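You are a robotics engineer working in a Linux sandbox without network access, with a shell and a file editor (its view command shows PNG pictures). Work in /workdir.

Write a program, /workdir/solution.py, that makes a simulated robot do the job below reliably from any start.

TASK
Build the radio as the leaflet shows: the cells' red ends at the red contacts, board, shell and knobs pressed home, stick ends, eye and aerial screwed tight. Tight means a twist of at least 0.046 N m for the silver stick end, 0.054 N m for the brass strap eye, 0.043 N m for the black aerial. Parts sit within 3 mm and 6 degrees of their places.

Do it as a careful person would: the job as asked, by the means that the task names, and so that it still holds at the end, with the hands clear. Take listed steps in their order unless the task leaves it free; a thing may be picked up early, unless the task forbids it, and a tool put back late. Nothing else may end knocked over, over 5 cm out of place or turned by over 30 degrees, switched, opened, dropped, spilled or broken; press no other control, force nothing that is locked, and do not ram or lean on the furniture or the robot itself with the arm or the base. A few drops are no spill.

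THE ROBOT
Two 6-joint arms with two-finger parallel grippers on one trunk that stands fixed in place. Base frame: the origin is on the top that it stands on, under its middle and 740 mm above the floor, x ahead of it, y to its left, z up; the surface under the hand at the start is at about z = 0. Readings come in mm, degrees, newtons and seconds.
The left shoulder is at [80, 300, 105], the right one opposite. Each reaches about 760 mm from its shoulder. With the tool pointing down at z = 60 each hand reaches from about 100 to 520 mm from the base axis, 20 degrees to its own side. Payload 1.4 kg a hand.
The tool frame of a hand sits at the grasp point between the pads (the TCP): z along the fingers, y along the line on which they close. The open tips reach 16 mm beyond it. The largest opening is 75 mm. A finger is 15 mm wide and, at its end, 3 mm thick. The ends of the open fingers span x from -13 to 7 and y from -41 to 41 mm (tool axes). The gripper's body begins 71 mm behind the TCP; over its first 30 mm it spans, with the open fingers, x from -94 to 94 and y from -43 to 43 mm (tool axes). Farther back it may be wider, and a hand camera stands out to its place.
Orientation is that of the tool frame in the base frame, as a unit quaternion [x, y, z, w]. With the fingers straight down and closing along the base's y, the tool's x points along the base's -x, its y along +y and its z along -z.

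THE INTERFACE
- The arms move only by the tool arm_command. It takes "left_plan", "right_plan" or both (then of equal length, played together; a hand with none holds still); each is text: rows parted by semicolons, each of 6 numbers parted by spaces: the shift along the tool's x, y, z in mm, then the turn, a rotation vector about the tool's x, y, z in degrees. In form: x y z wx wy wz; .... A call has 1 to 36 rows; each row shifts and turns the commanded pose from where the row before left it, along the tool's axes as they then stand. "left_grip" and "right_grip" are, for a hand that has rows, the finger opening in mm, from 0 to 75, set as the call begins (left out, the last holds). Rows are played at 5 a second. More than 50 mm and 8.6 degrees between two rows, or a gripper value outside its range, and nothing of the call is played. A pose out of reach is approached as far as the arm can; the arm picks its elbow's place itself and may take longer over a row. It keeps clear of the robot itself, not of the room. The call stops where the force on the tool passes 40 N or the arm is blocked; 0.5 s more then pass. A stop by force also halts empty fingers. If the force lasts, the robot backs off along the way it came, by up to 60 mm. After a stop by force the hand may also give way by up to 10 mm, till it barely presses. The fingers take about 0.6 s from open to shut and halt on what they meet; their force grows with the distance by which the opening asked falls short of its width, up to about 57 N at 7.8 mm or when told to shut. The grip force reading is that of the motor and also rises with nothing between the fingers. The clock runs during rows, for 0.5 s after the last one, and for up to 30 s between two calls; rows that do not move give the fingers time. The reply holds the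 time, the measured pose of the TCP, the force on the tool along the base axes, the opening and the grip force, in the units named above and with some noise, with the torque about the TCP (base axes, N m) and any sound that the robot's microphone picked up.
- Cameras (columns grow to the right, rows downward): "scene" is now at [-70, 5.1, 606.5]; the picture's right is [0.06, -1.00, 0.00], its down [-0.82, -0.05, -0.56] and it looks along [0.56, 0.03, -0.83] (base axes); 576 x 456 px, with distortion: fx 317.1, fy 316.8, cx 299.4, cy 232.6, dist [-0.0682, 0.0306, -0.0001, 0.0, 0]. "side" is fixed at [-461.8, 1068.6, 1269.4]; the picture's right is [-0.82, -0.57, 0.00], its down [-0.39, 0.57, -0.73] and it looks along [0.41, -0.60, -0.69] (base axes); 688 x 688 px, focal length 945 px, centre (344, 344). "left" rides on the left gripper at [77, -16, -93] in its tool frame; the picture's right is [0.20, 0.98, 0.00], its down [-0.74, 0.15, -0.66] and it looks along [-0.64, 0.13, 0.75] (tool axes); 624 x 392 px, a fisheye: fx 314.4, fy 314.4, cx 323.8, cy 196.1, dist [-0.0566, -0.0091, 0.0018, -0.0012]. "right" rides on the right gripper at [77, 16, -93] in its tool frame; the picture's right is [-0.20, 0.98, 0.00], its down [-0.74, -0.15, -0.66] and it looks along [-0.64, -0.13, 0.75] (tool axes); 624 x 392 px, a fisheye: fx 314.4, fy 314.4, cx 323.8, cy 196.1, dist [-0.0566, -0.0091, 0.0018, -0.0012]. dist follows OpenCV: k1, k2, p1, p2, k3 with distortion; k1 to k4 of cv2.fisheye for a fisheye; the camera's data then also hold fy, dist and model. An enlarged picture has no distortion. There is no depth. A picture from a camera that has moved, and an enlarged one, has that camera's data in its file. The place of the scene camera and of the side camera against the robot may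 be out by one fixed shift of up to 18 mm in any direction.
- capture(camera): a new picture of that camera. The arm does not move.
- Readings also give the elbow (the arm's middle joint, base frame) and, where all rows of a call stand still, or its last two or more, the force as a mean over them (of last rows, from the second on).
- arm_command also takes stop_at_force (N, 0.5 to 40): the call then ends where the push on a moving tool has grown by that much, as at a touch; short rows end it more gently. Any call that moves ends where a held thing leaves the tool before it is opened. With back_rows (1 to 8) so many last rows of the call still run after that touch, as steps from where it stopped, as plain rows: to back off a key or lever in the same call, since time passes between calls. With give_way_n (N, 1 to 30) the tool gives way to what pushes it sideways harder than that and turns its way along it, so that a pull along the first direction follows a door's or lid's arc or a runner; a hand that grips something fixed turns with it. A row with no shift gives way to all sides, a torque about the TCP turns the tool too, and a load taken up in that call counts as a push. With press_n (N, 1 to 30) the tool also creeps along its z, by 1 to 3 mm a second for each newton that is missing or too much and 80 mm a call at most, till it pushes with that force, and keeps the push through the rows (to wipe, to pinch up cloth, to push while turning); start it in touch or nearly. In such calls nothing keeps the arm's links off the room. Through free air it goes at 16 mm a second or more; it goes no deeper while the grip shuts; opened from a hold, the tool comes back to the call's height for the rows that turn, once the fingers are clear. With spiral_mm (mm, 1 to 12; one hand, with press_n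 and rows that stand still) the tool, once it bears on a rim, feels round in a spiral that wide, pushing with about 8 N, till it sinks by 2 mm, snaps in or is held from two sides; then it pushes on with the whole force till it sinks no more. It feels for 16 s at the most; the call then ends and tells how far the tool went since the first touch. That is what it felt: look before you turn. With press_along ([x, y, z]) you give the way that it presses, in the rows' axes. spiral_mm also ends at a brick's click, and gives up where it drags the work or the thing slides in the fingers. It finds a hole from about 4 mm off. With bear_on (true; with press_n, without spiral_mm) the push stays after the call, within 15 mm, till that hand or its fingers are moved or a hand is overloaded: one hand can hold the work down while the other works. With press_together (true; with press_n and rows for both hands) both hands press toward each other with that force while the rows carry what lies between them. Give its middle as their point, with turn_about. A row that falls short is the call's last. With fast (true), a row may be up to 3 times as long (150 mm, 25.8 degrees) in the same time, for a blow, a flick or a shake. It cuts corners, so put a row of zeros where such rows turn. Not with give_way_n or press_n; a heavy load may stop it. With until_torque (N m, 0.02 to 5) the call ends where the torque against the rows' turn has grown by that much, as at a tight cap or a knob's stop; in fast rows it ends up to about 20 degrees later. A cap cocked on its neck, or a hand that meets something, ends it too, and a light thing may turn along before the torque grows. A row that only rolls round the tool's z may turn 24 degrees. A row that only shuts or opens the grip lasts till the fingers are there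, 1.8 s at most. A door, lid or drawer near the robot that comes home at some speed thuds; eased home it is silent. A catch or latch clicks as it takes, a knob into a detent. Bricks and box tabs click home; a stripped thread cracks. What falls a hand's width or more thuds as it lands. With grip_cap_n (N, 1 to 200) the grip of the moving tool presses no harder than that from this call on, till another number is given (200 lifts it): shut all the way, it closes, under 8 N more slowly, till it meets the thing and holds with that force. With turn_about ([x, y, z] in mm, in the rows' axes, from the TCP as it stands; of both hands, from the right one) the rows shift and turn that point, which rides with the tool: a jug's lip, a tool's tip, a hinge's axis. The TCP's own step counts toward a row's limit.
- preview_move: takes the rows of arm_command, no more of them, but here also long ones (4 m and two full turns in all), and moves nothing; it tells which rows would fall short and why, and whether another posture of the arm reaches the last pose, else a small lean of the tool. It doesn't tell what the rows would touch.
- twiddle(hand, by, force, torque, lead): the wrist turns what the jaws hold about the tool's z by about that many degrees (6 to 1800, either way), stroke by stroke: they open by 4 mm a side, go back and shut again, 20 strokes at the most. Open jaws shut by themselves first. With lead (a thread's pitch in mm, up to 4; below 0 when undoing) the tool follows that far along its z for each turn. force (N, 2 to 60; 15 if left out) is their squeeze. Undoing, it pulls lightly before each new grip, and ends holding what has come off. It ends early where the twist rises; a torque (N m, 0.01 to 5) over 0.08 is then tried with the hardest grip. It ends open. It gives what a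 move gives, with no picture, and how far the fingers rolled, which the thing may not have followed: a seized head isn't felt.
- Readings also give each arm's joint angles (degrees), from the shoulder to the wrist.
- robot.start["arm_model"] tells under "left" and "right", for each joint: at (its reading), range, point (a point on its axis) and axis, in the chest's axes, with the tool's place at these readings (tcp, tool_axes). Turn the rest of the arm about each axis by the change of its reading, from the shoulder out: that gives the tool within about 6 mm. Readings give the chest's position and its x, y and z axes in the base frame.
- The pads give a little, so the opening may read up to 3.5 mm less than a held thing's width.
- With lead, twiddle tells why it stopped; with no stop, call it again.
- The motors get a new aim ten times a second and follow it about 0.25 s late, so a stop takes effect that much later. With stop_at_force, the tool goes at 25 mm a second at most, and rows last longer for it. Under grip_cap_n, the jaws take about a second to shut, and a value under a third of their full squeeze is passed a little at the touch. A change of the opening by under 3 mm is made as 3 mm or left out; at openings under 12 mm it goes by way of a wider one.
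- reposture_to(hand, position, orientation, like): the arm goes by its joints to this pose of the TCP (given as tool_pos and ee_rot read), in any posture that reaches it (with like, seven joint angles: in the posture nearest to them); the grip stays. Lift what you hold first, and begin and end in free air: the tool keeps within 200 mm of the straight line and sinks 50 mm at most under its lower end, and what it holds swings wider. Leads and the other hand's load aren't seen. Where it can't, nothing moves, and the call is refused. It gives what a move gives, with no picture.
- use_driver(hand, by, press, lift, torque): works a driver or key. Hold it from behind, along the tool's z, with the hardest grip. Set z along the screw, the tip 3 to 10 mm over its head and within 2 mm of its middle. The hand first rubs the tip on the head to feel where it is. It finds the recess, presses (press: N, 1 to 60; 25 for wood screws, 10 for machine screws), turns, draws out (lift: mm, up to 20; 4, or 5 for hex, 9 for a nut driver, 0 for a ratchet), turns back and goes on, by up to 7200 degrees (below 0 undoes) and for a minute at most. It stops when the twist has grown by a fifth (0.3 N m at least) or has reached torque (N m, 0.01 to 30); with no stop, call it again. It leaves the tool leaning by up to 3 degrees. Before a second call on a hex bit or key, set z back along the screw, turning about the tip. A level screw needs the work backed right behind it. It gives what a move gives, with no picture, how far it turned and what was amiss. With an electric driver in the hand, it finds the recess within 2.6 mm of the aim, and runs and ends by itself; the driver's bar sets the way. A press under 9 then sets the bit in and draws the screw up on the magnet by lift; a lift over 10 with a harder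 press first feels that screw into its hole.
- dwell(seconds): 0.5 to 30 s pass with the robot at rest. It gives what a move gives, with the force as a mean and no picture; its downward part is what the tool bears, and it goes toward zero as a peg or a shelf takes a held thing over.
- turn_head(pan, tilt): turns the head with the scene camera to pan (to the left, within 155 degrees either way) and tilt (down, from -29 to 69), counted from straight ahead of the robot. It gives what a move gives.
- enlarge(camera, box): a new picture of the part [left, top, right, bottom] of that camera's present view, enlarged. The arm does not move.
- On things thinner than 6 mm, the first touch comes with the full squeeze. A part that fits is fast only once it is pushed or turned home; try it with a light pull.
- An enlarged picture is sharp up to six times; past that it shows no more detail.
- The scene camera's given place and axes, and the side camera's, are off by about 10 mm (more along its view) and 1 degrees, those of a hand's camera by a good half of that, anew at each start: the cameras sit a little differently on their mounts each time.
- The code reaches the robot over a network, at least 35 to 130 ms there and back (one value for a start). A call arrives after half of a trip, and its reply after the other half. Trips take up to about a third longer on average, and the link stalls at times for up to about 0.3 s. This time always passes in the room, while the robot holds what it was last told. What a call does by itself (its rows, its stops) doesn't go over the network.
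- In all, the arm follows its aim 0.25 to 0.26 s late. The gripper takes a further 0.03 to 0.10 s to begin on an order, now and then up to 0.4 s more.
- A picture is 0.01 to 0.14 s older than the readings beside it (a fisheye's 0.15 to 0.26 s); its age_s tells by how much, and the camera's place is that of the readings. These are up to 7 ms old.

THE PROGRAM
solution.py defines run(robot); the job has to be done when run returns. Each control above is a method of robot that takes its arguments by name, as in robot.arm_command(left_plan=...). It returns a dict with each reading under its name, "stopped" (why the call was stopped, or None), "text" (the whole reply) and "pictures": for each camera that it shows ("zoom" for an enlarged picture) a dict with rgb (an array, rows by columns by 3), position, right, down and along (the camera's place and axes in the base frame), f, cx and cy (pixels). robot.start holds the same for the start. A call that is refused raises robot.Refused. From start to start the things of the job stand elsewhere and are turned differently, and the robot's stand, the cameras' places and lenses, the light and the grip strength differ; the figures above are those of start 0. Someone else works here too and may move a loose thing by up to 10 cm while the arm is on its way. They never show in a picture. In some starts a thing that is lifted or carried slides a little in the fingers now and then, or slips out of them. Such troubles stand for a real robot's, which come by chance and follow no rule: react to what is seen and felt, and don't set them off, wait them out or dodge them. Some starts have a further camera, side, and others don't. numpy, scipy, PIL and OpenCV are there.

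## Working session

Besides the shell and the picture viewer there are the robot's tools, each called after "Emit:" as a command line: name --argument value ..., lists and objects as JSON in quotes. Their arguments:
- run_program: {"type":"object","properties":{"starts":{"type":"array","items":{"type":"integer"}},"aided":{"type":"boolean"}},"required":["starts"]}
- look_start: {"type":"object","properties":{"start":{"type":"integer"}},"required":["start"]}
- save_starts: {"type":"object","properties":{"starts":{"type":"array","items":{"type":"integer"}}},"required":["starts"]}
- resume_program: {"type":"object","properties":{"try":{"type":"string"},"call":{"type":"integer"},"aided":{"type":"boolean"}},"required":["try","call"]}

Start 0 reads:
t: 0.0
left_tool_pos: [398.6, 297.4, 132.0]
left_ee_rot: [-0.003, 1.0, -0.003, 0.003]
left_force: [-0.1, -1.0, 0.3]
left_torque: [0.0, -0.02, 0.01]
left_width: 74.9
left_gripper_force: 0.1
left_joint angles: [0.2, 24.8, 0.0, 72.6, 82.3, 89.7, 0.5]
left_elbow: [191.0, 299.0, 345.1]
right_tool_pos: [397.9, -297.6, 131.1]
right_ee_rot: [0.002, 1.0, 0.003, 0.0]
right_force: [-0.2, -0.1, -0.1]
right_torque: [-0.03, 0.02, 0.0]
right_width: 74.9
right_gripper_force: 0.0
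right_joint angles: [0.2, 24.9, 0.0, 72.8, 82.3, 89.7, 0.4]
right_elbow: [190.8, -299.9, 344.9]
chest position: [-0.0, 0.1, 104.9]
chest axes: [[1.0, 0.0, 0.0], [0.0, 1.0, 0.0], [0.0, 0.0, 1.0]]
head pan, tilt: [3.3, 55.7]
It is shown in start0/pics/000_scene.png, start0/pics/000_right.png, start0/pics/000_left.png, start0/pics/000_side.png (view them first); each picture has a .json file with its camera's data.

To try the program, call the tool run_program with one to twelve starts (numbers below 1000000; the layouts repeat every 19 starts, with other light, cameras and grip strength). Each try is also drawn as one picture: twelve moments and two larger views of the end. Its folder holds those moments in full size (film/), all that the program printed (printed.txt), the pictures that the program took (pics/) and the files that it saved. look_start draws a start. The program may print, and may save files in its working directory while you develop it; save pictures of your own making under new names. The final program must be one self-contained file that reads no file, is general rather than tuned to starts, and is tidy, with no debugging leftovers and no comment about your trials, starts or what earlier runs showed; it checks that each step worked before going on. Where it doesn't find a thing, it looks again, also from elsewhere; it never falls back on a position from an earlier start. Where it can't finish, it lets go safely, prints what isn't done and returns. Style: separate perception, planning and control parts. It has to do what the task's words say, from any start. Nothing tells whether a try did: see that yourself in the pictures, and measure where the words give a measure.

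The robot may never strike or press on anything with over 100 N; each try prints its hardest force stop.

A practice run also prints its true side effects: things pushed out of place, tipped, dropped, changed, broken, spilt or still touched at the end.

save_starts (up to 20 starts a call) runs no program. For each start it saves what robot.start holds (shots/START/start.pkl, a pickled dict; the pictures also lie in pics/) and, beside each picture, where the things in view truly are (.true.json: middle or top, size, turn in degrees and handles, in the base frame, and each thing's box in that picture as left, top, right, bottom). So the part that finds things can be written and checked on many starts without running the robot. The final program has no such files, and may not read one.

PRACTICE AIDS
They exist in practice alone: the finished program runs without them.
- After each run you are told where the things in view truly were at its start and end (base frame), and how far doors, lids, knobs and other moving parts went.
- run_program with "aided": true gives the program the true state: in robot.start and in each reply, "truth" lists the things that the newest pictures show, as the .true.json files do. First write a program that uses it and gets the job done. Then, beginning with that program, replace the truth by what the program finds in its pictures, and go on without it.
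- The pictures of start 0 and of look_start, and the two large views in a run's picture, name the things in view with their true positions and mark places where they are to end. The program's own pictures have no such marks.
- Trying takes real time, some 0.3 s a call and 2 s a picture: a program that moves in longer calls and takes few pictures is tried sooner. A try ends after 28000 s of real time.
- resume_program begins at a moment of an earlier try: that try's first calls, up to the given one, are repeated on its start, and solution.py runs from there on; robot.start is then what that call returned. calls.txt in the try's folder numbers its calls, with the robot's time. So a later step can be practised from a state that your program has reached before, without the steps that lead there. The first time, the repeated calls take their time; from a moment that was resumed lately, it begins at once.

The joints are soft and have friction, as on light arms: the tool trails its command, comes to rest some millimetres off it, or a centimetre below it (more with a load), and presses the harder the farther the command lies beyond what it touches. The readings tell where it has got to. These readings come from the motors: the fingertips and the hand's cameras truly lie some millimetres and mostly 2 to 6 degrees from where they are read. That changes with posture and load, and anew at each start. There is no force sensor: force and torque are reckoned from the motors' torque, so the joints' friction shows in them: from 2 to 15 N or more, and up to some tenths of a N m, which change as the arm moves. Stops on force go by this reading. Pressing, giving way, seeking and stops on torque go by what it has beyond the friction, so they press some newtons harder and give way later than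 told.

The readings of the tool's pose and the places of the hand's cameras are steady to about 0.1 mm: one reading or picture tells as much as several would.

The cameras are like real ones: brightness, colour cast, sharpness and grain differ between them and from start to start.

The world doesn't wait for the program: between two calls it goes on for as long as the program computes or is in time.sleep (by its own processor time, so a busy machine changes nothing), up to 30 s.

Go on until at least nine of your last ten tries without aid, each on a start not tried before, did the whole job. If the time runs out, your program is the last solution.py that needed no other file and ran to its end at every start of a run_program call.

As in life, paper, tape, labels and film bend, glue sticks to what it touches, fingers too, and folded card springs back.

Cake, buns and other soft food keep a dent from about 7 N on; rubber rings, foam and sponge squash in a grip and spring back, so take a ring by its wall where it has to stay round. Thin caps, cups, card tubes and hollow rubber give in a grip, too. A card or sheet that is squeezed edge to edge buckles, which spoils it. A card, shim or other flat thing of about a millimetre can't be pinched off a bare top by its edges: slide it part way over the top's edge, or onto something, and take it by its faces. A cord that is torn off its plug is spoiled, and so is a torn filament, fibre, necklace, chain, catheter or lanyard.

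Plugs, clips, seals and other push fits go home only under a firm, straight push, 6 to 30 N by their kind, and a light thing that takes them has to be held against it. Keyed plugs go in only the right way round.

```bash
cd /workdir; ls -laR . | head -100; nproc; free -g; python3 -c "import cv2, scipy, numpy; print(cv2.__version__, scipy.__version__, numpy.__version__)"; pip list 2>/dev/null
```

```text
.:
total 16
drwxr-xr-x  4 agent agent 4096 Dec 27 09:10 .
drwxr-xr-x 22 root  root  4096 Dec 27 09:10 ..
drwxr-xr-x  2 agent agent 4096 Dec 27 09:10 pics
drwxr-xr-x  3 agent agent 4096 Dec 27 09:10 start0

./pics:
total 8
drwxr-xr-x 2 agent agent 4096 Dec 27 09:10 .
drwxr-xr-x 4 agent agent 4096 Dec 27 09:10 ..

./start0:
total 12
drwxr-xr-x 3 agent agent 4096 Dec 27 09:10 .
drwxr-xr-x 4 agent agent 4096 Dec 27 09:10 ..
drwxr-xr-x 2 agent agent 4096 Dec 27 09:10 pics

./start0/pics:
total 1684
drwxr-xr-x 2 agent agent   4096 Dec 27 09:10 .
drwxr-xr-x 3 agent agent   4096 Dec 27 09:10 ..
-rw-r--r-- 1 agent agent    273 Jan  1  1970 000_left.json
-rw-r--r-- 1 agent agent 348560 Jan  1  1970 000_left.png
-rw-r--r-- 1 agent agent    273 Jan  1  1970 000_right.json
-rw-r--r-- 1 agent agent 346330 Jan  1  1970 000_right.png
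-rw-r--r-- 1 agent agent    267 Jan  1  1970 000_scene.json
-rw-r--r-- 1 agent agent 319024 Jan  1  1970 000_scene.png
-rw-r--r-- 1 agent agent    199 Jan  1  1970 000_side.json
-rw-r--r-- 1 agent agent 676732 Jan  1  1970 000_side.png
2
               total        used        free      shared  buff/cache   available
Mem:               3           0           3           0           0           3
Swap:              0           0           0
4.12.0 1.16.1 2.3.5
```

View /workdir/start0/pics/000_scene.png

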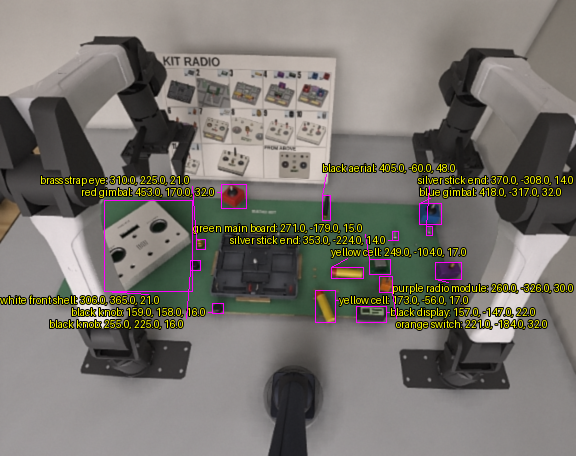

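View /workdir/start0/pics/000_right.png

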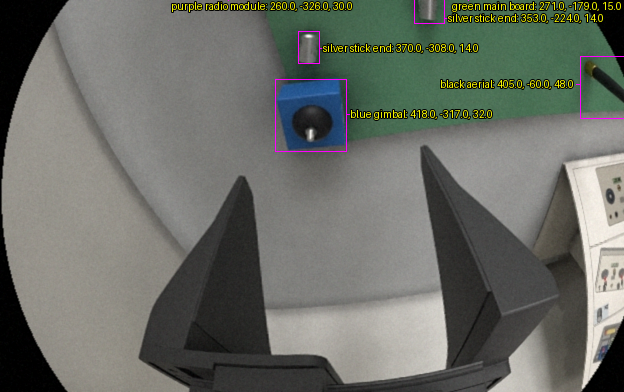

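View /workdir/start0/pics/000_left.png

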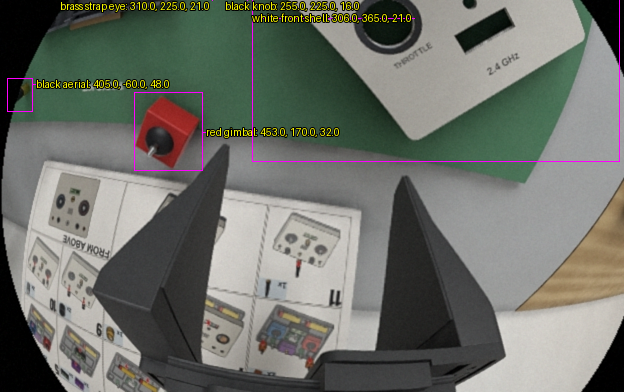

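View /workdir/start0/pics/000_side.png

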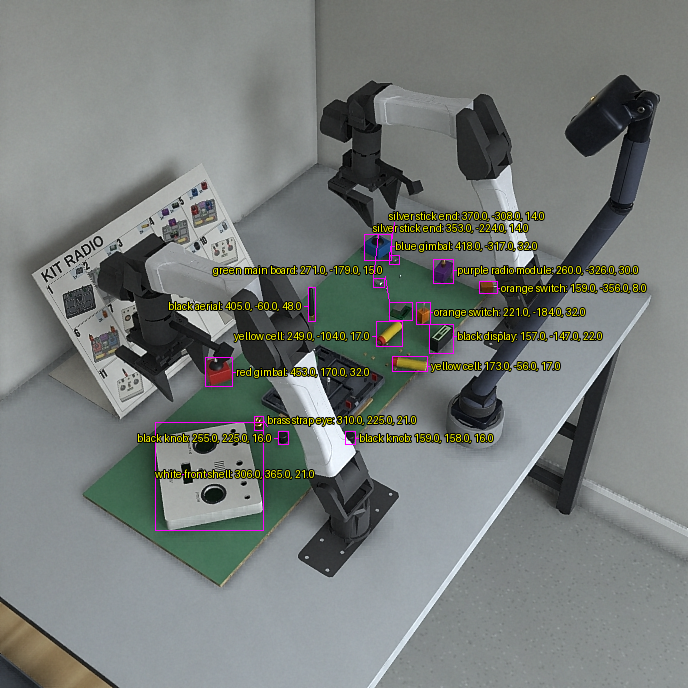

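Emit:
save_starts --starts '[0,1,2,3,4,5,6,7,8,9,10,11,12,13,14,15,16,17,18]'

```text
shots/0: start.pkl, pics/000_scene.true.json, pics/000_right.true.json, pics/000_left.true.json, pics/000_side.true.json
shots/1: start.pkl, pics/000_scene.true.json, pics/000_right.true.json, pics/000_left.true.json, pics/000_side.true.json
shots/2: start.pkl, pics/000_scene.true.json, pics/000_right.true.json, pics/000_left.true.json, pics/000_side.true.json
shots/3: start.pkl, pics/000_scene.true.json, pics/000_right.true.json, pics/000_left.true.json, pics/000_side.true.json
shots/4: start.pkl, pics/000_scene.true.json, pics/000_right.true.json, pics/000_left.true.json, pics/000_side.true.json
shots/5: start.pkl, pics/000_scene.true.json, pics/000_right.true.json, pics/000_left.true.json, pics/000_side.true.json
shots/6: start.pkl, pics/000_scene.true.json, pics/000_right.true.json, pics/000_left.true.json, pics/000_side.true.json
shots/7: start.pkl, pics/000_scene.true.json, pics/000_right.true.json, pics/000_left.true.json, pics/000_side.true.json
shots/8: start.pkl, pics/000_scene.true.json, pics/000_right.true.json, pics/000_left.true.json, pics/000_side.true.json
shots/9: start.pkl, pics/000_scene.true.json, pics/000_right.true.json, pics/000_left.true.json, pics/000_side.true.json
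shots/10: start.pkl, pics/000_scene.true.json, pics/000_right.true.json, pics/000_left.true.json, pics/000_side.true.json
shots/11: start.pkl, pics/000_scene.true.json, pics/000_right.true.json, pics/000_left.true.json, pics/000_side.true.json
shots/12: start.pkl, pics/000_scene.true.json, pics/000_right.true.json, pics/000_left.true.json, pics/000_side.true.json
shots/13: start.pkl, pics/000_scene.true.json, pics/000_right.true.json, pics/000_left.true.json, pics/000_side.true.json
shots/14: start.pkl, pics/000_scene.true.json, pics/000_right.true.json, pics/000_left.true.json, pics/000_side.true.json
shots/15: start.pkl, pics/000_scene.true.json, pics/000_right.true.json, pics/000_left.true.json, pics/000_side.true.json
shots/16: start.pkl, pics/000_scene.true.json, pics/000_right.true.json, pics/000_left.true.json, pics/000_side.true.json
shots/17: start.pkl, pics/000_scene.true.json, pics/000_right.true.json, pics/000_left.true.json, pics/000_side.true.json
shots/18: start.pkl, pics/000_scene.true.json, pics/000_right.true.json, pics/000_left.true.json, pics/000_side.true.json
```

```bash
cd /workdir; cat start0/pics/*.json; ls -R shots | head -40; python3 --version; python3 -c "import PIL; print(PIL.__version__)"; python3 -c "import matplotlib" ; python3 -c "import torch"; python3 -c "import sklearn"; which gcc g++ cc
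```

```text
{"position": [320.4, 282.1, 225.0], "right": [-0.2089, 0.9779, -0.0072], "down": [0.734, 0.1617, 0.6595], "along": [0.6462, 0.1325, -0.7516], "f": 314.4, "cx": 323.8, "cy": 196.1, "fy": 314.4, "dist": [-0.0566, -0.0091, 0.0018, -0.0012], "model": "fisheye", "age_s": 0.206}{"position": [321.0, -282.0, 225.1], "right": [0.2056, 0.9787, 0.0045], "down": [0.7379, -0.158, 0.6562], "along": [0.6429, -0.1316, -0.7546], "f": 314.4, "cx": 323.8, "cy": 196.1, "fy": 314.4, "dist": [-0.0566, -0.0091, 0.0018, -0.0012], "model": "fisheye", "age_s": 0.17}{"position": [-70.0, 5.1, 606.5], "right": [0.057, -0.9984, 0.0], "down": [-0.8245, -0.0471, -0.5639], "along": [0.563, 0.0321, -0.8259], "f": 317.1, "cx": 299.4, "cy": 232.6, "fy": 316.8, "dist": [-0.0682, 0.0306, -0.0001, 0.0, 0], "model": "radial", "age_s": 0.121}{"position": [-461.8, 1068.6, 1269.4], "right": [-0.8242, -0.5663, 0.0], "down": [-0.3883, 0.5652, -0.7279], "along": [0.4122, -0.5999, -0.6857], "f": 945.1, "cx": 344.0, "cy": 344.0, "age_s": 0.118}shots:
0
1
10
11
12
13
14
15
16
17
18
2
3
4
5
6
7
8
9

shots/0:
pics
start.pkl

shots/0/pics:
000_left.json
000_left.png
000_left.true.json
000_right.json
000_right.png
000_right.true.json
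000_scene.json
000_scene.png
000_scene.true.json
000_side.json
000_side.png
000_side.true.json

shots/1:
Python 3.13.15
12.3.0Traceback (most recent call last):
  File "<string>", line 1, in <module>
    import matplotlib
ModuleNotFoundError: No module named 'matplotlib'
Traceback (most recent call last):
  File "<string>", line 1, in <module>
    import torch
ModuleNotFoundError: No module named 'torch'
Traceback (most recent call last):
  File "<string>", line 1, in <module>
    import sklearn
ModuleNotFoundError: No module named 'sklearn'
which: no gcc in (/usr/local/sbin:/usr/local/bin:/usr/sbin:/usr/bin:/sbin:/bin)
which: no g++ in (/usr/local/sbin:/usr/local/bin:/usr/sbin:/usr/bin:/sbin:/bin)
which: no cc in (/usr/local/sbin:/usr/local/bin:/usr/sbin:/usr/bin:/sbin:/bin)
```

```bash
cd /workdir; cat shots/0/pics/000_scene.true.json; echo; cat shots/0/pics/000_side.true.json; echo; python3 -c "
import pickle
d=pickle.load(open('shots/0/start.pkl','rb'))
for k,v in d.items():
    if k=='pictures':
        for c,p in v.items(): print(c,{a:(b if a!='rgb' else b.shape) for a,b in p.items()})
    else: print(k,':',v)
"
```

```text
{"time_s": 0.0, "things": [{"name": "yellow cell", "centre": [173.0, -56.0, 17.0], "size": [65.0, 18.0, 18.0], "yaw": 21.0, "tilt": 9, "foot_top_z": [6.0, 27.0], "box": [315, 290, 335, 322]}, {"name": "yellow cell", "centre": [249.0, -104.0, 17.0], "size": [65.0, 18.0, 18.0], "yaw": 87.0, "tilt": 36, "foot_top_z": [4.0, 29.0], "box": [331, 267, 363, 278]}, {"name": "black display", "centre": [157.0, -147.0, 22.0], "size": [54.0, 20.0, 28.0], "yaw": -92.0, "tilt": 0, "foot_top_z": [8.0, 36.0], "box": [356, 306, 386, 322]}, {"name": "purple radio module", "centre": [260.0, -326.0, 30.0], "size": [44.0, 26.0, 43.0], "yaw": -84.0, "tilt": 0, "foot_top_z":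 [8.0, 51.0], "box": [435, 262, 461, 279]}, {"name": "red gimbal", "centre": [453.0, 170.0, 32.0], "size": [42.0, 42.0, 47.0], "yaw": 61.0, "tilt": 0, "foot_top_z": [8.0, 55.0], "box": [221, 184, 246, 208]}, {"name": "orange switch", "centre": [159.0, -356.0, 8.0], "size": [16.0, 20.0, 48.0], "yaw": -31.0, "tilt": 90, "foot_top_z": [0.0, 16.0]}, {"name": "blue gimbal", "centre": [418.0, -317.0, 32.0], "size": [42.0, 42.0, 47.0], "yaw": 173.0, "tilt": 0, "foot_top_z": [8.0, 55.0], "box": [419, 203, 441, 224]}, {"name": "orange switch", "centre": [221.0, -184.0, 32.0], "size": [16.0, 20.0, 48.0], "yaw": -15.0, "tilt": 0, "foot_top_z": [8.0, 56.0], "box": [379, 276, 392, 292]}, {"name": "green main board", "centre": [271.0, -179.0, 15.0], "size": [42.0, 32.0, 14.0], "yaw": 95.0, "tilt": 0, "foot_top_z": [8.0, 22.0], "box": [369, 259, 390, 274]}, {"name": "white front shell", "centre": [306.0, 365.0, 21.0], "size": [180.0, 156.0, 25.0], "yaw": 139.0, "tilt": 0, "foot_top_z": [8.0, 33.0], "box": [104, 200, 192, 291]}, {"name": "silver stick end", "centre": [353.0, -224.0, 14.0], "size": [12.0, 12.0, 20.0], "yaw": -101.0, "tilt": 90, "foot_top_z": [7.0, 21.0], "box": [392, 231, 398, 240]}, {"name": "black knob", "centre": [159.0, 158.0, 16.0], "size": [17.0, 17.0, 16.0], "yaw": 176.0, "tilt": 0, "foot_top_z": [8.0, 24.0], "box": [212, 303, 223, 313]}, {"name": "silver stick end", "centre": [370.0, -308.0, 14.0], "size": [12.0, 12.0, 20.0], "yaw": -109.0, "tilt": 90, "foot_top_z": [7.0, 21.0], "box": [426, 226, 432, 235]}, {"name": "black knob", "centre": [255.0, 225.0, 16.0], "size": [17.0, 17.0, 16.0], "yaw": -90.0, "tilt": 0, "foot_top_z": [8.0, 24.0], "box": [190, 260, 200, 270]}, {"name": "brass strap eye", "centre": [310.0, 225.0, 21.0], "size": [17.0, 16.0, 25.0], "yaw":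 -90.0, "tilt": 0, "foot_top_z": [8.0, 33.0], "box": [196, 239, 205, 249]}, {"name": "black aerial", "centre": [405.0, -60.0, 48.0], "size": [14.0, 14.0, 79.0], "yaw": -90.0, "tilt": 0, "foot_top_z": [8.0, 87.0], "box": [322, 195, 330, 220]}]}
{"time_s": 0.0, "things": [{"name": "yellow cell", "centre": [173.0, -56.0, 17.0], "size": [65.0, 18.0, 18.0], "yaw": 21.0, "tilt": 9, "foot_top_z": [6.0, 27.0], "box": [392, 356, 427, 371]}, {"name": "yellow cell", "centre": [249.0, -104.0, 17.0], "size": [65.0, 18.0, 18.0], "yaw": 87.0, "tilt": 36, "foot_top_z": [4.0, 29.0], "box": [376, 321, 402, 346]}, {"name": "black display", "centre": [157.0, -147.0, 22.0], "size": [54.0, 20.0, 28.0], "yaw": -92.0, "tilt": 0, "foot_top_z": [8.0, 36.0], "box": [429, 324, 453, 353]}, {"name": "purple radio module", "centre": [260.0, -326.0, 30.0], "size": [44.0, 26.0, 43.0], "yaw": -84.0, "tilt": 0, "foot_top_z": [8.0, 51.0], "box": [433, 259, 453, 283]}, {"name": "red gimbal", "centre": [453.0, 170.0, 32.0], "size": [42.0, 42.0, 47.0], "yaw": 61.0, "tilt": 0, "foot_top_z": [8.0, 55.0], "box": [205, 357, 232, 386]}, {"name": "orange switch", "centre": [159.0, -356.0, 8.0], "size": [16.0, 20.0, 48.0], "yaw": -31.0, "tilt": 90, "foot_top_z": [0.0, 16.0], "box": [479, 281, 497, 293]}, {"name": "blue gimbal", "centre": [418.0, -317.0, 32.0], "size": [42.0, 42.0, 47.0], "yaw": 173.0, "tilt": 0, "foot_top_z": [8.0, 55.0], "box": [364, 234, 391, 260]}, {"name": "orange switch", "centre": [221.0, -184.0, 32.0], "size": [16.0, 20.0, 48.0], "yaw": -15.0, "tilt": 0, "foot_top_z": [8.0, 56.0], "box": [416, 302, 430, 324]}, {"name": "green main board", "centre": [271.0, -179.0, 15.0], "size": [42.0, 32.0, 14.0], "yaw": 95.0, "tilt": 0, "foot_top_z": [8.0, 22.0], "box": [389, 302, 412, 320]}, {"name": "white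 front shell", "centre": [306.0, 365.0, 21.0], "size": [180.0, 156.0, 25.0], "yaw": 139.0, "tilt": 0, "foot_top_z": [8.0, 33.0], "box": [155, 422, 263, 530]}, {"name": "silver stick end", "centre": [353.0, -224.0, 14.0], "size": [12.0, 12.0, 20.0], "yaw": -101.0, "tilt": 90, "foot_top_z": [7.0, 21.0], "box": [373, 278, 384, 287]}, {"name": "black knob", "centre": [159.0, 158.0, 16.0], "size": [17.0, 17.0, 16.0], "yaw": 176.0, "tilt": 0, "foot_top_z": [8.0, 24.0], "box": [345, 431, 355, 444]}, {"name": "silver stick end", "centre": [370.0, -308.0, 14.0], "size": [12.0, 12.0, 20.0], "yaw": -109.0, "tilt": 90, "foot_top_z": [7.0, 21.0], "box": [389, 255, 399, 264]}, {"name": "black knob", "centre": [255.0, 225.0, 16.0], "size": [17.0, 17.0, 16.0], "yaw": -90.0, "tilt": 0, "foot_top_z": [8.0, 24.0], "box": [278, 431, 288, 444]}, {"name": "brass strap eye", "centre": [310.0, 225.0, 21.0], "size": [17.0, 16.0, 25.0], "yaw": -90.0, "tilt": 0, "foot_top_z": [8.0, 33.0], "box": [254, 416, 263, 430]}, {"name": "black aerial", "centre": [405.0, -60.0, 48.0], "size": [14.0, 14.0, 79.0], "yaw": -90.0, "tilt": 0, "foot_top_z": [8.0, 87.0], "box": [308, 287, 315, 321]}]}
stopped : None
text : t: 0.0
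left_tool_pos: [398.6, 297.4, 132.0]
left_ee_rot: [-0.003, 1.0, -0.003, 0.003]
left_force: [-0.1, -1.0, 0.3]
left_torque: [0.0, -0.02, 0.01]
left_width: 74.9
left_gripper_force: 0.1
left_joint angles: [0.2, 24.8, 0.0, 72.6, 82.3, 89.7, 0.5]
left_elbow: [191.0, 299.0, 345.1]
right_tool_pos: [397.9, -297.6, 131.1]
right_ee_rot: [0.002, 1.0, 0.003, 0.0]
right_force: [-0.2, -0.1, -0.1]
right_torque: [-0.03, 0.02, 0.0]
right_width: 74.9
right_gripper_force: 0.0
right_joint angles: [0.2, 24.9, 0.0, 72.8, 82.3, 89.7, 0.4]
right_elbow: [190.8, -299.9, 344.9]
chest position: [-0.0, 0.1, 104.9]
chest axes: [[1.0, 0.0, 0.0], [0.0, 1.0, 0.0], [0.0, 0.0, 1.0]]
head pan, tilt: [3.3, 55.7]
t : 0.0
left_tool_pos : [398.6, 297.4, 132.0]
left_ee_rot : [-0.003, 1.0, -0.003, 0.003]
left_force : [-0.1, -1.0, 0.3]
left_torque : [0.0, -0.02, 0.01]
left_width : 74.9
left_gripper_force : 0.1
left_joint angles : [0.2, 24.8, 0.0, 72.6, 82.3, 89.7, 0.5]
left_elbow : [191.0, 299.0, 345.1]
right_tool_pos : [397.9, -297.6, 131.1]
right_ee_rot : [0.002, 1.0, 0.003, 0.0]
right_force : [-0.2, -0.1, -0.1]
right_torque : [-0.03, 0.02, 0.0]
right_width : 74.9
right_gripper_force : 0.0
right_joint angles : [0.2, 24.9, 0.0, 72.8, 82.3, 89.7, 0.4]
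right_elbow : [190.8, -299.9, 344.9]
chest position : [-0.0, 0.1, 104.9]
chest axes : [[1.0, 0.0, 0.0], [0.0, 1.0, 0.0], [0.0, 0.0, 1.0]]
head pan, tilt : [3.3, 55.7]
scene {'position': array([-70. ,   5.1, 606.5]), 'right': array([ 0.057 , -0.9984,  0.    ]), 'down': array([-0.8245, -0.0471, -0.5639]), 'along': array([ 0.563 ,  0.0321, -0.8259]), 'f': 317.1, 'cx': 299.4, 'cy': 232.6, 'fy': 316.8, 'dist': array([-0.0682,  0.0306, -0.0001,  0.    ,  0.    ]), 'model': 'radial', 'age_s': 0.121, 'rgb': (456, 576, 3)}
right {'position': array([ 321. , -282. ,  225.1]), 'right': array([0.2056, 0.9787, 0.0045]), 'down': array([ 0.7379, -0.158 ,  0.6562]), 'along': array([ 0.6429, -0.1316, -0.7546]), 'f': 314.4, 'cx': 323.8, 'cy': 196.1, 'fy': 314.4, 'dist': array([-0.0566, -0.0091,  0.0018, -0.0012]), 'model': 'fisheye', 'age_s': 0.17, 'rgb': (392, 624, 3)}
left {'position': array([320.4, 282.1, 225. ]), 'right': array([-0.2089,  0.9779, -0.0072]), 'down': array([0.734 , 0.1617, 0.6595]), 'along': array([ 0.6462,  0.1325, -0.7516]), 'f': 314.4, 'cx': 323.8, 'cy': 196.1, 'fy': 314.4, 'dist': array([-0.0566, -0.0091,  0.0018, -0.0012]), 'model': 'fisheye', 'age_s': 0.206, 'rgb': (392, 624, 3)}
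side {'position': array([-461.8, 1068.6, 1269.4]), 'right': array([-0.8242, -0.5663,  0.    ]), 'down': array([-0.3883,  0.5652, -0.7279]), 'along': array([ 0.4122, -0.5999, -0.6857]), 'f': 945.1, 'cx': 344.0, 'cy': 344.0, 'age_s': 0.118, 'rgb': (688, 688, 3)}
arm_model : {'left': {'at': [0.21, 24.79, 0.0, 72.61, 82.3, 89.69, 0.49], 'range': [[-148.0, 173.0], [-88.0, 118.0], [0.0, 0.0], [2.0, 175.0], [-88.0, 88.0], [2.0, 178.0], [-118.0, 118.0]], 'point': [[60.0, 300.0, -40.9], [80.0, 299.9, 0.0], [80.0, 299.9, 0.0], [190.7, 299.5, 239.7], [441.4, 298.6, 267.7], [481.3, 298.4, 193.9], [441.9, 298.4, 158.4]], 'axis': [[0.0, 0.0, -1.0], [0.0037, 1.0, 0.0], [0.0, 0.0, 0.0], [0.0037, 1.0, 0.0], [0.0037, 1.0, 0.0], [1.0, -0.0037, 0.0052], [-0.0052, 0.0054, 1.0]], 'slides': [False, False, False, False, False, False, False], 'tcp': [398.6, 297.5, 27.1], 'tool_axes': [[-1.0, -0.0048, -0.0052], [-0.0048, 1.0, -0.0054], [0.0052, -0.0054, -1.0]]}, 'right': {'at': [0.19, 24.88, 0.0, 72.79, 82.33, 89.7, 0.42], 'range': [[-148.0, 173.0], [-88.0, 118.0], [0.0, 0.0], [2.0, 175.0], [-88.0, 88.0], [2.0, 178.0], [-118.0, 118.0]], 'point': [[60.0, -300.0, -40.9], [80.0, -299.9, 0.0], [80.0, -299.9, 0.0], [191.1, -299.5, 239.5], [441.9, -298.7, 266.3], [481.4, -298.6, 192.3], [441.9, -298.5, 157.0]], 'axis': [[0.0, 0.0, 1.0], [-0.0034, 1.0, 0.0], [0.0, 0.0, 0.0], [-0.0034, 1.0, 0.0], [-0.0034, 1.0, 0.0], [-1.0, -0.0034, -0.0001], [0.0001, 0.0052, -1.0]], 'slides': [False, False, False, False, False, False, False], 'tcp': [397.9, -297.7, 26.0], 'tool_axes': [[-1.0, 0.004, -0.0001], [0.004, 1.0, 0.0052], [0.0001, 0.0052, -1.0]]}}
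```

```bash
cd /workdir; mkdir -p tmp; python3 -c "
import cv2, numpy as np
ims=[cv2.imread(f'shots/{i}/pics/000_scene.png') for i in range(19)]
print([im.shape for im in ims])
ims=[cv2.resize(im,(576,456)) for im in ims]
for k in range(3):
    sub=ims[k*6:(k+1)*6]
    cv2.imwrite(f'tmp/sc{k}.png',np.vstack([np.hstack(sub[:3]),np.hstack(sub[3:])]))
"
```

```text
[(456, 576, 3), (456, 576, 3), (456, 576, 3), (456, 576, 3), (456, 576, 3), (456, 576, 3), (456, 576, 3), (456, 576, 3), (456, 576, 3), (456, 576, 3), (456, 576, 3), (456, 576, 3), (456, 576, 3), (456, 576, 3), (456, 576, 3), (456, 576, 3), (456, 576, 3), (456, 576, 3), (456, 576, 3)]
```

View /workdir/tmp/sc0.png

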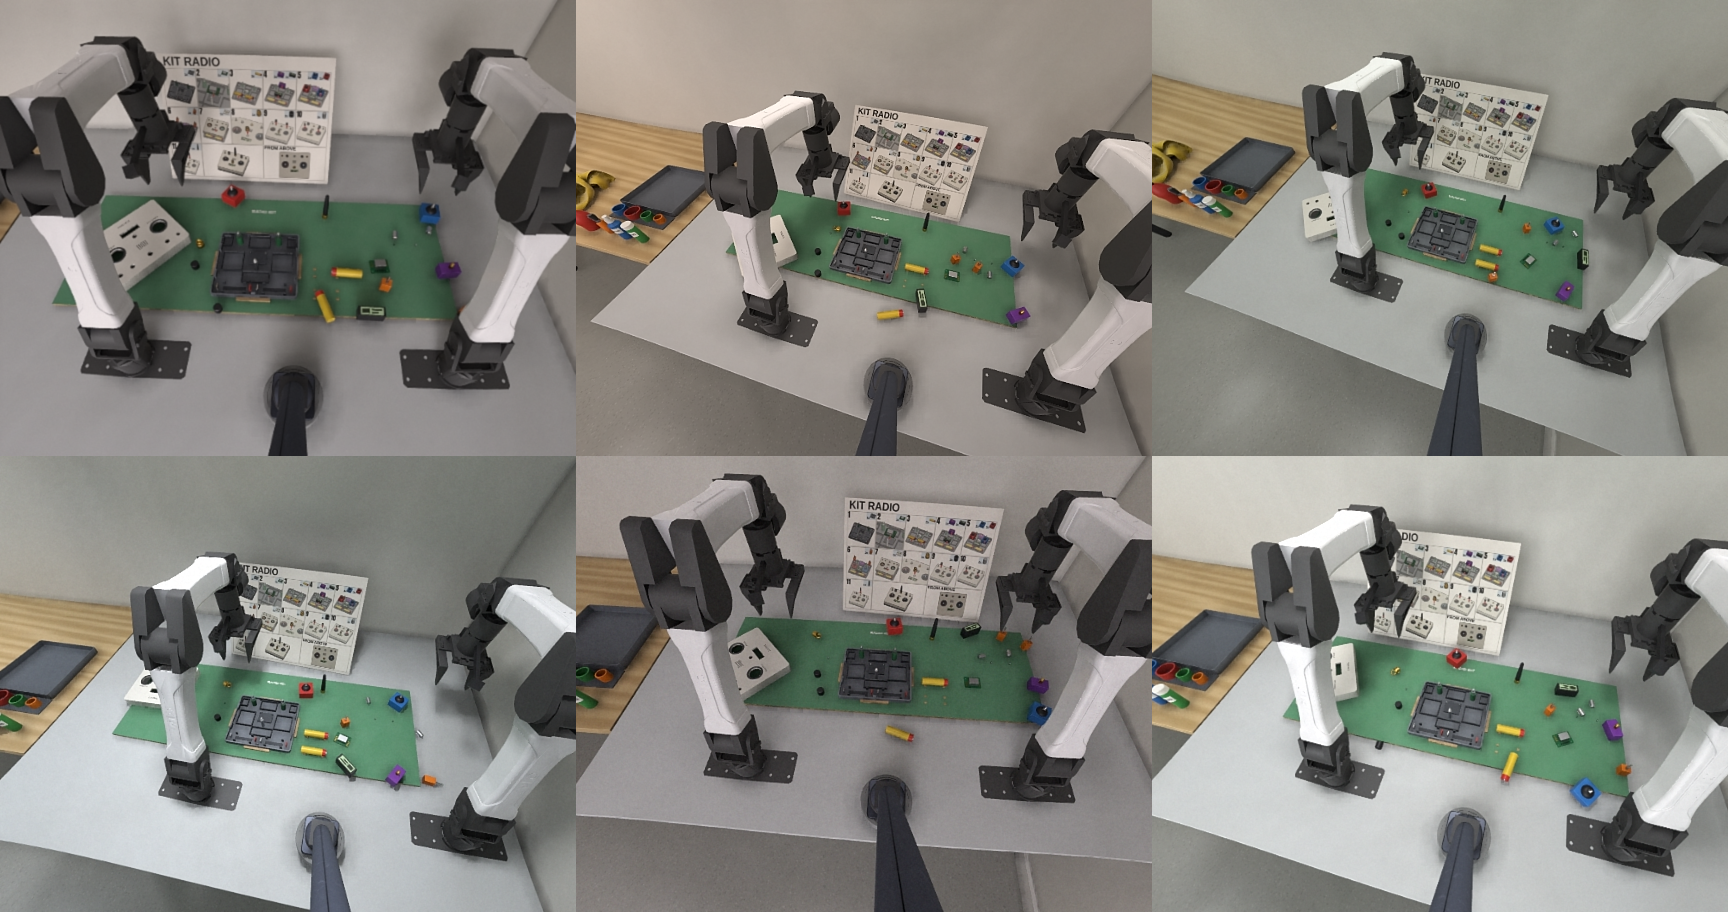

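```bash
cd /workdir; python3 -c "
import json,glob
for i in range(19):
    th={}
    for f in glob.glob(f'shots/{i}/pics/*.true.json'):
        for t in json.load(open(f))['things']:
            th[(t['name'],tuple(t['centre']))]=t
    print(i,len(th),'; '.join(f\"{t['name'].split()[-1][:5]}{'' if t['name'].split()[-1]!='gimbal' else t['name'][0]} {t['centre'][0]:.0f},{t['centre'][1]:.0f},{t['centre'][2]:.0f} y{t['yaw']:.0f}\"+(f\" T{t['tilt']}\" if t['tilt'] else '') for k,t in sorted(th.items())))
"
```

```text
0 16 aeria 405,-60,48 y-90; displ 157,-147,22 y-92; knob 159,158,16 y176; knob 255,225,16 y-90; gimbab 418,-317,32 y173; eye 310,225,21 y-90; board 271,-179,15 y95; switc 159,-356,8 y-31 T90; switc 221,-184,32 y-15; modul 260,-326,30 y-84; gimbar 453,170,32 y61; end 353,-224,14 y-101 T90; end 370,-308,14 y-109 T90; shell 306,365,21 y139; cell 173,-56,17 y21 T9; cell 249,-104,17 y87 T36
1 16 aeria 455,-10,48 y-90; displ 207,-37,22 y18; knob 212,252,16 y89; knob 280,282,16 y175; gimbab 378,-274,32 y140; eye 379,261,16 y180 T90; board 310,-110,15 y-90; switc 347,-175,32 y-117; switc 359,-113,32 y34; modul 231,-278,30 y-60; gimbar 466,267,32 y-162; end 336,-212,14 y119 T90; end 405,-140,14 y-119 T90; shell 255,448,21 y45; cell 155,31,9 y-68 T90; cell 300,-10,17 y-90 T2
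2 16 aeria 405,-10,48 y-90; displ 297,-273,22 y-179; knob 216,257,16 y-136; knob 248,316,16 y71; gimbab 391,-183,32 y-140; eye 377,316,16 y-93 T90; board 252,-123,15 y-32; switc 167,-32,32 y-150; switc 354,-101,32 y112; modul 186,-227,30 y-24; gimbar 408,238,32 y-140; end 334,-194,14 y-68 T90; end 385,-253,14 y-172 T90; shell 232,501,21 y-50; cell 200,-10,17 y-90 T2; cell 250,-10,17 y-90 T2
3 16 aeria 405,40,48 y-90; displ 172,-44,22 y47; knob 159,329,16 y-117; knob 255,325,16 y-90; gimbab 394,-186,32 y54; eye 377,337,16 y-10 T90; board 250,-32,15 y-108; switc 170,-262,10 y-9 T90; switc 297,-34,32 y-150; modul 167,-166,30 y-36; gimbar 391,91,32 y101; end 305,-244,6 y-50 T90; end 390,-99,14 y70 T90; shell 336,537,21 y-89; cell 200,40,17 y-90 T2; cell 250,40,17 y-90 T2
4 16 aeria 455,-110,48 y-90; displ 484,-222,22 y-62; knob 250,175,16 y-90; knob 302,193,16 y83; gimbab 223,-358,32 y156; eye 436,219,16 y-29 T90; board 310,-210,15 y-90; switc 444,-377,32 y-159; switc 474,-311,32 y-30; modul 307,-375,30 y-103; gimbar 483,0,32 y103; end 397,-245,14 y-160 T90; end 413,-323,14 y-104 T90; shell 322,383,21 y45; cell 154,-24,9 y-108 T54; cell 300,-110,17 y-90 T2
5 16 aeria 405,-60,48 y-90; displ 397,-189,22 y94; knob 143,235,8 y-88 T90; knob 255,225,16 y-90; gimbab 139,-232,29 y141 T11; eye 357,273,16 y-127 T90; board 260,-186,15 y119; switc 208,-316,32 y-3; switc 326,-149,32 y54; modul 305,-300,30 y18; gimbar 438,116,32 y-29; end 343,-229,14 y122 T90; end 375,-257,14 y-81 T90; shell 301,451,21 y29; cell 160,-69,17 y168 T9; cell 250,-60,17 y-90 T2
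6 16 aeria 405,-60,48 y-90; displ 392,-217,22 y69; knob 137,256,8 y-94 T90; knob 196,227,16 y130; gimbab 410,-306,32 y-19; eye 310,225,21 y-90; board 224,-143,15 y-48; switc 216,-300,32 y176; switc 349,-292,32 y-159; modul 142,-108,27 y-11 T15; gimbar 425,57,32 y-98; end 297,-261,14 y130 T90; end 319,-205,14 y85 T90; shell 264,350,21 y87; cell 65,-14,9 y99 T126; cell 250,-60,17 y-90 T2
7 16 aeria 455,-110,48 y-90; displ 466,-349,22 y158; knob 196,171,8 y-31; knob 284,175,16 y135; gimbab 418,-234,32 y-134; eye 330,152,16 y-2 T90; board 288,-204,15 y-173; switc 173,-273,8 y159 T90; switc 237,-357,32 y-180; modul 483,-184,30 y179; gimbar 442,88,32 y-50; end 335,-363,14 y-103 T90; end 409,-298,14 y179 T90; shell 268,391,21 y54; cell 250,-110,17 y-90 T1; cell 270,-96,17 y89 T108
8 16 aeria 455,-10,48 y-90; displ 458,-93,22 y-101; knob 268,328,16 y162; knob 305,275,16 y-90; gimbab 250,-197,32 y112; eye 394,303,16 y115 T90; board 283,-99,15 y50; switc 212,-115,32 y-155; switc 469,-214,32 y-4; modul 336,-276,30 y179; gimbar 504,156,32 y24; end 381,-194,14 y161 T90; end 388,-259,14 y-91 T90; shell 325,504,21 y-76; cell 217,-20,17 y-110 T9; cell 300,-10,17 y-90 T2
9 16 aeria 455,40,48 y-90; displ 421,-41,22 y-71; knob 233,353,16 y4; knob 305,366,16 y176; gimbab 490,-100,32 y50; eye 355,347,16 y38 T90; board 310,-35,15 y68; switc 350,-196,32 y77; switc 424,-121,32 y-17; modul 267,-224,30 y-42; gimbar 495,146,32 y14; end 329,-245,6 y-91 T90; end 345,-134,14 y144 T90; shell 310,553,21 y66; cell 250,40,17 y-90 T2; cell 300,40,17 y-90 T2
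10 16 aeria 455,-10,48 y-90; displ 214,-81,22 y-61; knob 260,261,16 y43; knob 305,275,16 y-90; gimbab 463,-90,32 y-127; eye 406,307,16 y-82 T90; board 316,-101,15 y92; switc 200,-304,8 y-160 T90; switc 298,-156,32 y-58; modul 244,-176,30 y12; gimbar 493,146,32 y-17; end 346,-247,14 y147 T90; end 422,-194,14 y-153 T90; shell 365,455,21 y92; cell 203,-4,17 y175 T17; cell 300,-10,17 y-90 T2
11 16 aeria 455,40,48 y-90; displ 245,-149,22 y81; knob 245,333,16 y127; knob 310,345,16 y51; gimbab 359,-239,30 y-61 T15; eye 430,286,16 y163 T90; board 310,-60,15 y-90; switc 430,-36,32 y153; switc 469,-205,32 y161; modul 223,-229,30 y-5; gimbar 454,130,32 y-131; end 414,-144,14 y-101 T90; end 430,-87,14 y121 T90; shell 313,511,21 y88; cell 250,40,17 y-90 T2; cell 300,40,17 y-90 T2
12 16 aeria 405,-60,48 y-90; displ 235,-325,22 y-64; knob 132,270,8 y-93 T90; knob 229,307,16 y-62; gimbab 415,-289,32 y111; eye 298,250,16 y-156 T90; board 260,-160,15 y-90; switc 340,-170,32 y65; switc 485,-149,10 y109 T90; modul 156,-42,30 y-81; gimbar 446,-19,32 y-179; end 310,-265,14 y-22 T90; end 330,-220,18 y-90; shell 267,447,21 y-109; cell 200,-60,17 y-90 T2; cell 250,-60,17 y-90 T2
13 16 aeria 455,-10,48 y-90; displ 225,-115,22 y172; knob 244,332,16 y-173; knob 305,275,16 y-90; gimbab 452,-193,32 y-36; eye 362,321,16 y108 T90; board 283,-130,15 y-93; switc 296,-276,32 y-104; switc 422,-327,8 y-104 T90; modul 215,-217,30 y52; gimbar 483,160,32 y-161; end 348,-254,14 y-126 T90; end 352,-169,14 y147 T90; shell 314,473,21 y61; cell 206,-16,17 y24 T9; cell 323,-87,17 y-170 T63
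14 16 aeria 455,-10,48 y-90; displ 238,-92,22 y91; knob 216,299,16 y155; knob 305,275,16 y-90; gimbab 324,-223,32 y111; eye 429,225,16 y167 T90; board 286,-125,15 y-64; switc 227,-261,32 y-34; switc 550,-137,8 y42 T90; modul 193,-209,27 y-122 T16; gimbar 435,122,32 y176; end 415,-180,14 y-170 T90; end 440,-277,14 y-53 T90; shell 388,415,21 y-34; cell 161,16,9 y38 T9; cell 300,-10,17 y-90 T2
15 16 aeria 405,40,48 y-90; displ 336,-98,22 y20; knob 200,325,16 y-90; knob 219,361,16 y-171; gimbab 444,-89,32 y43; eye 292,373,16 y-59 T90; board 266,-41,15 y69; switc 164,34,32 y48; switc 319,-54,32 y-152; modul 142,-217,27 y-51 T15; gimbar 413,152,32 y-137; end 290,-212,14 y155 T90; end 383,-151,14 y-109 T90; shell 304,541,21 y-72; cell 200,40,17 y-90 T2; cell 250,40,17 y-90 T2
16 16 aeria 455,-10,48 y-90; displ 208,-151,22 y158; knob 196,242,8 y-50; knob 298,313,16 y82; gimbab 246,-294,29 y159 T13; eye 387,289,16 y-118 T90; board 319,-92,15 y99; switc 260,-185,32 y-14; switc 419,-181,32 y95; modul 477,-128,30 y133; gimbar 504,10,32 y158; end 351,-254,14 y-158 T90; end 364,-136,14 y-139 T90; shell 278,473,21 y9; cell 250,-10,17 y-90 T2; cell 300,-10,17 y-90 T2
17 16 aeria 455,-10,48 y-90; displ 215,-261,22 y100; knob 245,265,16 y19; knob 288,270,16 y58; gimbab 463,-202,32 y-28; eye 360,275,21 y-90; board 310,-110,15 y-90; switc 213,-145,32 y-99; switc 391,-252,32 y-4; modul 444,-138,30 y91; gimbar 475,114,32 y86; end 352,-140,14 y-164 T90; end 406,-294,10 y-102 T180; shell 298,432,21 y-125; cell 226,0,17 y-166 T7; cell 300,-10,17 y-90 T2
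18 16 aeria 405,-60,48 y-90; displ 212,-259,22 y23; knob 136,184,8 y-86 T86; knob 254,211,16 y79; gimbab 425,-182,32 y-172; eye 371,183,16 y-15 T90; board 260,-160,15 y-90; switc 126,-289,10 y105 T90; switc 158,-111,32 y-106; modul 351,-309,30 y-22; gimbar 391,39,32 y150; end 326,-229,14 y-113 T90; end 367,-187,14 y150 T90; shell 301,364,21 y145; cell 169,-43,17 y-33 T9; cell 250,-60,17 y-90 T2
```

```bash
cd /workdir; cat > solution.py <<'EOF'
import numpy as np, time
def run(robot):
    print([m for m in dir(robot) if not m.startswith('_')])
    print(robot.start.get('truth'))
    # leaflet in start 4
    x0,y0,x1,y1=266,40,430,166
    r=robot.enlarge(camera='scene',box=[x0,y0,x1,y1])
    print(r['text']); print({k:(v if k!='rgb' else v.shape) for k,v in r['pictures']['zoom'].items()})
    print(r.keys())
    for bx in ([268,55,350,105],[345,58,430,110],[266,90,350,140],[340,92,425,142],[264,120,350,165],[340,120,425,168]):
        r=robot.enlarge(camera='scene',box=bx)
        print(r['t'],r['pictures']['zoom']['rgb'].shape)
    r=robot.enlarge(camera='scene',box=[250,180,350,260])
    r=robot.enlarge(camera='scene',box=[340,155,480,275])
    r=robot.enlarge(camera='scene',box=[150,155,260,255])
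EOF
```

```text
(no output)
```

Emit:
run_program --starts '[4]' --aided true

```text
start 4: the program crashed; ended at 0 s after 2 calls; force stops 0; side effects: none; picture: runs/002_start4/film.png
truly, at the start (base frame, mm): yellow cell middle [154.0, -24.0, 9.0], turned -108.0 degrees; yellow cell middle [300.0, -110.0, 17.0], turned -90.0 degrees; black display middle [484.0, -222.0, 22.0], turned -62.0 degrees; purple radio module middle [307.0, -375.0, 30.0], turned -103.0 degrees; red gimbal middle [483.0, 0.0, 32.0], turned 103.0 degrees; orange switch middle [444.0, -377.0, 32.0], turned -159.0 degrees; blue gimbal middle [223.0, -358.0, 32.0], turned 156.0 degrees; orange switch middle [474.0, -311.0, 32.0], turned -30.0 degrees; green main board middle [310.0, -210.0, 15.0], turned -90.0 degrees; white front shell middle [322.0, 383.0, 21.0], turned 45.0 degrees; silver stick end middle [397.0, -245.0, 14.0], turned -160.0 degrees; black knob middle [250.0, 175.0, 16.0], turned -90.0 degrees; silver stick end middle [413.0, -323.0, 14.0], turned -104.0 degrees; black knob middle [302.0, 193.0, 16.0], turned 83.0 degrees; brass strap eye middle [436.0, 219.0, 16.0], turned -29.0 degrees; black aerial middle [455.0, -110.0, 48.0], turned -90.0 degrees
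truly, at the end (base frame, mm): yellow cell middle [154.0, -24.0, 9.0], turned -108.0 degrees; yellow cell middle [300.0, -110.0, 17.0], turned -90.0 degrees; black display middle [484.0, -222.0, 22.0], turned -62.0 degrees; purple radio module middle [307.0, -375.0, 30.0], turned -103.0 degrees; red gimbal middle [483.0, 0.0, 32.0], turned 103.0 degrees; orange switch middle [444.0, -377.0, 32.0], turned -159.0 degrees; blue gimbal middle [223.0, -358.0, 32.0], turned 156.0 degrees; orange switch middle [474.0, -311.0, 32.0], turned -30.0 degrees; green main board middle [310.0, -210.0, 15.0], turned -90.0 degrees; white front shell middle [322.0, 383.0, 21.0], turned 45.0 degrees; silver stick end middle [397.0, -245.0, 14.0], turned -160.0 degrees; black knob middle [250.0, 175.0, 16.0], turned -90.0 degrees; silver stick end middle [413.0, -323.0, 14.0], turned -104.0 degrees; black knob middle [302.0, 193.0, 16.0], turned 83.0 degrees; brass strap eye middle [436.0, 219.0, 16.0], turned -29.0 degrees; black aerial middle [455.0, -110.0, 48.0], turned -90.0 degrees
3.0, 'tilt': 0, 'foot_top_z': [8.0, 51.0]}, {'name': 'red gimbal', 'centre': [483.0, 0.0, 32.0], 'size': [42.0, 42.0, 47.0], 'yaw': 103.0, 'tilt': 0, 'foot_top_z': [8.0, 55.0]}, {'name': 'orange switch', 'centre': [444.0, -377.0, 32.0], 'size': [16.0, 20.0, 48.0], 'yaw': -159.0, 'tilt': 0, 'foot_top_z': [8.0, 56.0]}, {'name': 'blue gimbal', 'centre': [223.0, -358.0, 32.0], 'size': [42.0, 42.0, 47.0], 'yaw': 156.0, 'tilt': 0, 'foot_top_z': [8.0, 55.0]}, {'name': 'orange switch', 'centre': [474.0, -311.0, 32.0], 'size': [16.0, 20.0, 48.0], 'yaw': -30.0, 'tilt': 0, 'foot_top_z': [8.0, 56.0]}, {'name': 'green main board', 'centre': [310.0, -210.0, 15.0], 'size': [42.0, 32.0, 14.0], 'yaw': -90.0, 'tilt': 0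, 'foot_top_z': [8.0, 22.0]}, {'name': 'white front shell', 'centre': [322.0, 383.0, 21.0], 'size': [180.0, 156.0, 25.0], 'yaw': 45.0, 'tilt': 0, 'foot_top_z': [8.0, 33.0]}, {'name': 'silver stick end', 'centre': [397.0, -245.0, 14.0], 'size': [12.0, 12.0, 20.0], 'yaw': -160.0, 'tilt': 90, 'foot_top_z': [8.0, 20.0]}, {'name': 'black knob', 'centre': [250.0, 175.0, 16.0], 'size': [17.0, 17.0, 16.0], 'yaw': -90.0, 'tilt': 0, 'foot_top_z': [8.0, 24.0]}, {'name': 'silver stick end', 'centre': [413.0, -323.0, 14.0], 'size': [12.0, 12.0, 20.0], 'yaw': -104.0, 'tilt': 90, 'foot_top_z': [8.0, 20.0]}, {'name': 'black knob', 'centre': [302.0, 193.0, 16.0], 'size': [17.0, 17.0, 16.0], 'yaw': 83.0, 'tilt': 0, 'foot_top_z': [8.0, 24.0]}, {'name': 'brass strap eye', 'centre': [436.0, 219.0, 16.0], 'size': [17.0, 16.0, 25.0], 'yaw': -29.0, 'tilt': 90, 'foot_top_z': [8.0, 24.0]}, {'name': 'black aerial', 'centre': [455.0, -110.0, 48.0], 'size': [14.0, 14.0, 79.0], 'yaw': -90.0, 'tilt': 0, 'foot_top_z': [8.0, 87.0]}]
3.40 times; it has an f, cx and cy of its own
{'position': array([-73.7,   6.5, 602.9]), 'right': array([ 0.0745, -0.9972,  0.    ]), 'down': array([-0.8454, -0.0632, -0.5304]), 'along': array([ 0.529 ,  0.0395, -0.8477]), 'f': 925.4, 'cx': 116.5, 'cy': 679.8, 'age_s': 0.022, 'rgb': (454, 576, 3)}
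dict_keys(['stopped', 'text', '3.40 times; it has an f, cx and cy of its own', 'truth', 'pictures'])
Traceback (most recent call last):
  File "solution.py", line 12, in run
    print(r['t'],r['pictures']['zoom']['rgb'].shape)
          ~^^^^^
KeyError: 't'
```

```bash
cd /workdir; sed -i "s/print(r\['t'\],r/print(r/; /truth/d" solution.py; cat solution.py | head -5
```

```text
import numpy as np, time
def run(robot):
    print([m for m in dir(robot) if not m.startswith('_')])
    # leaflet in start 4
    x0,y0,x1,y1=266,40,430,166
```

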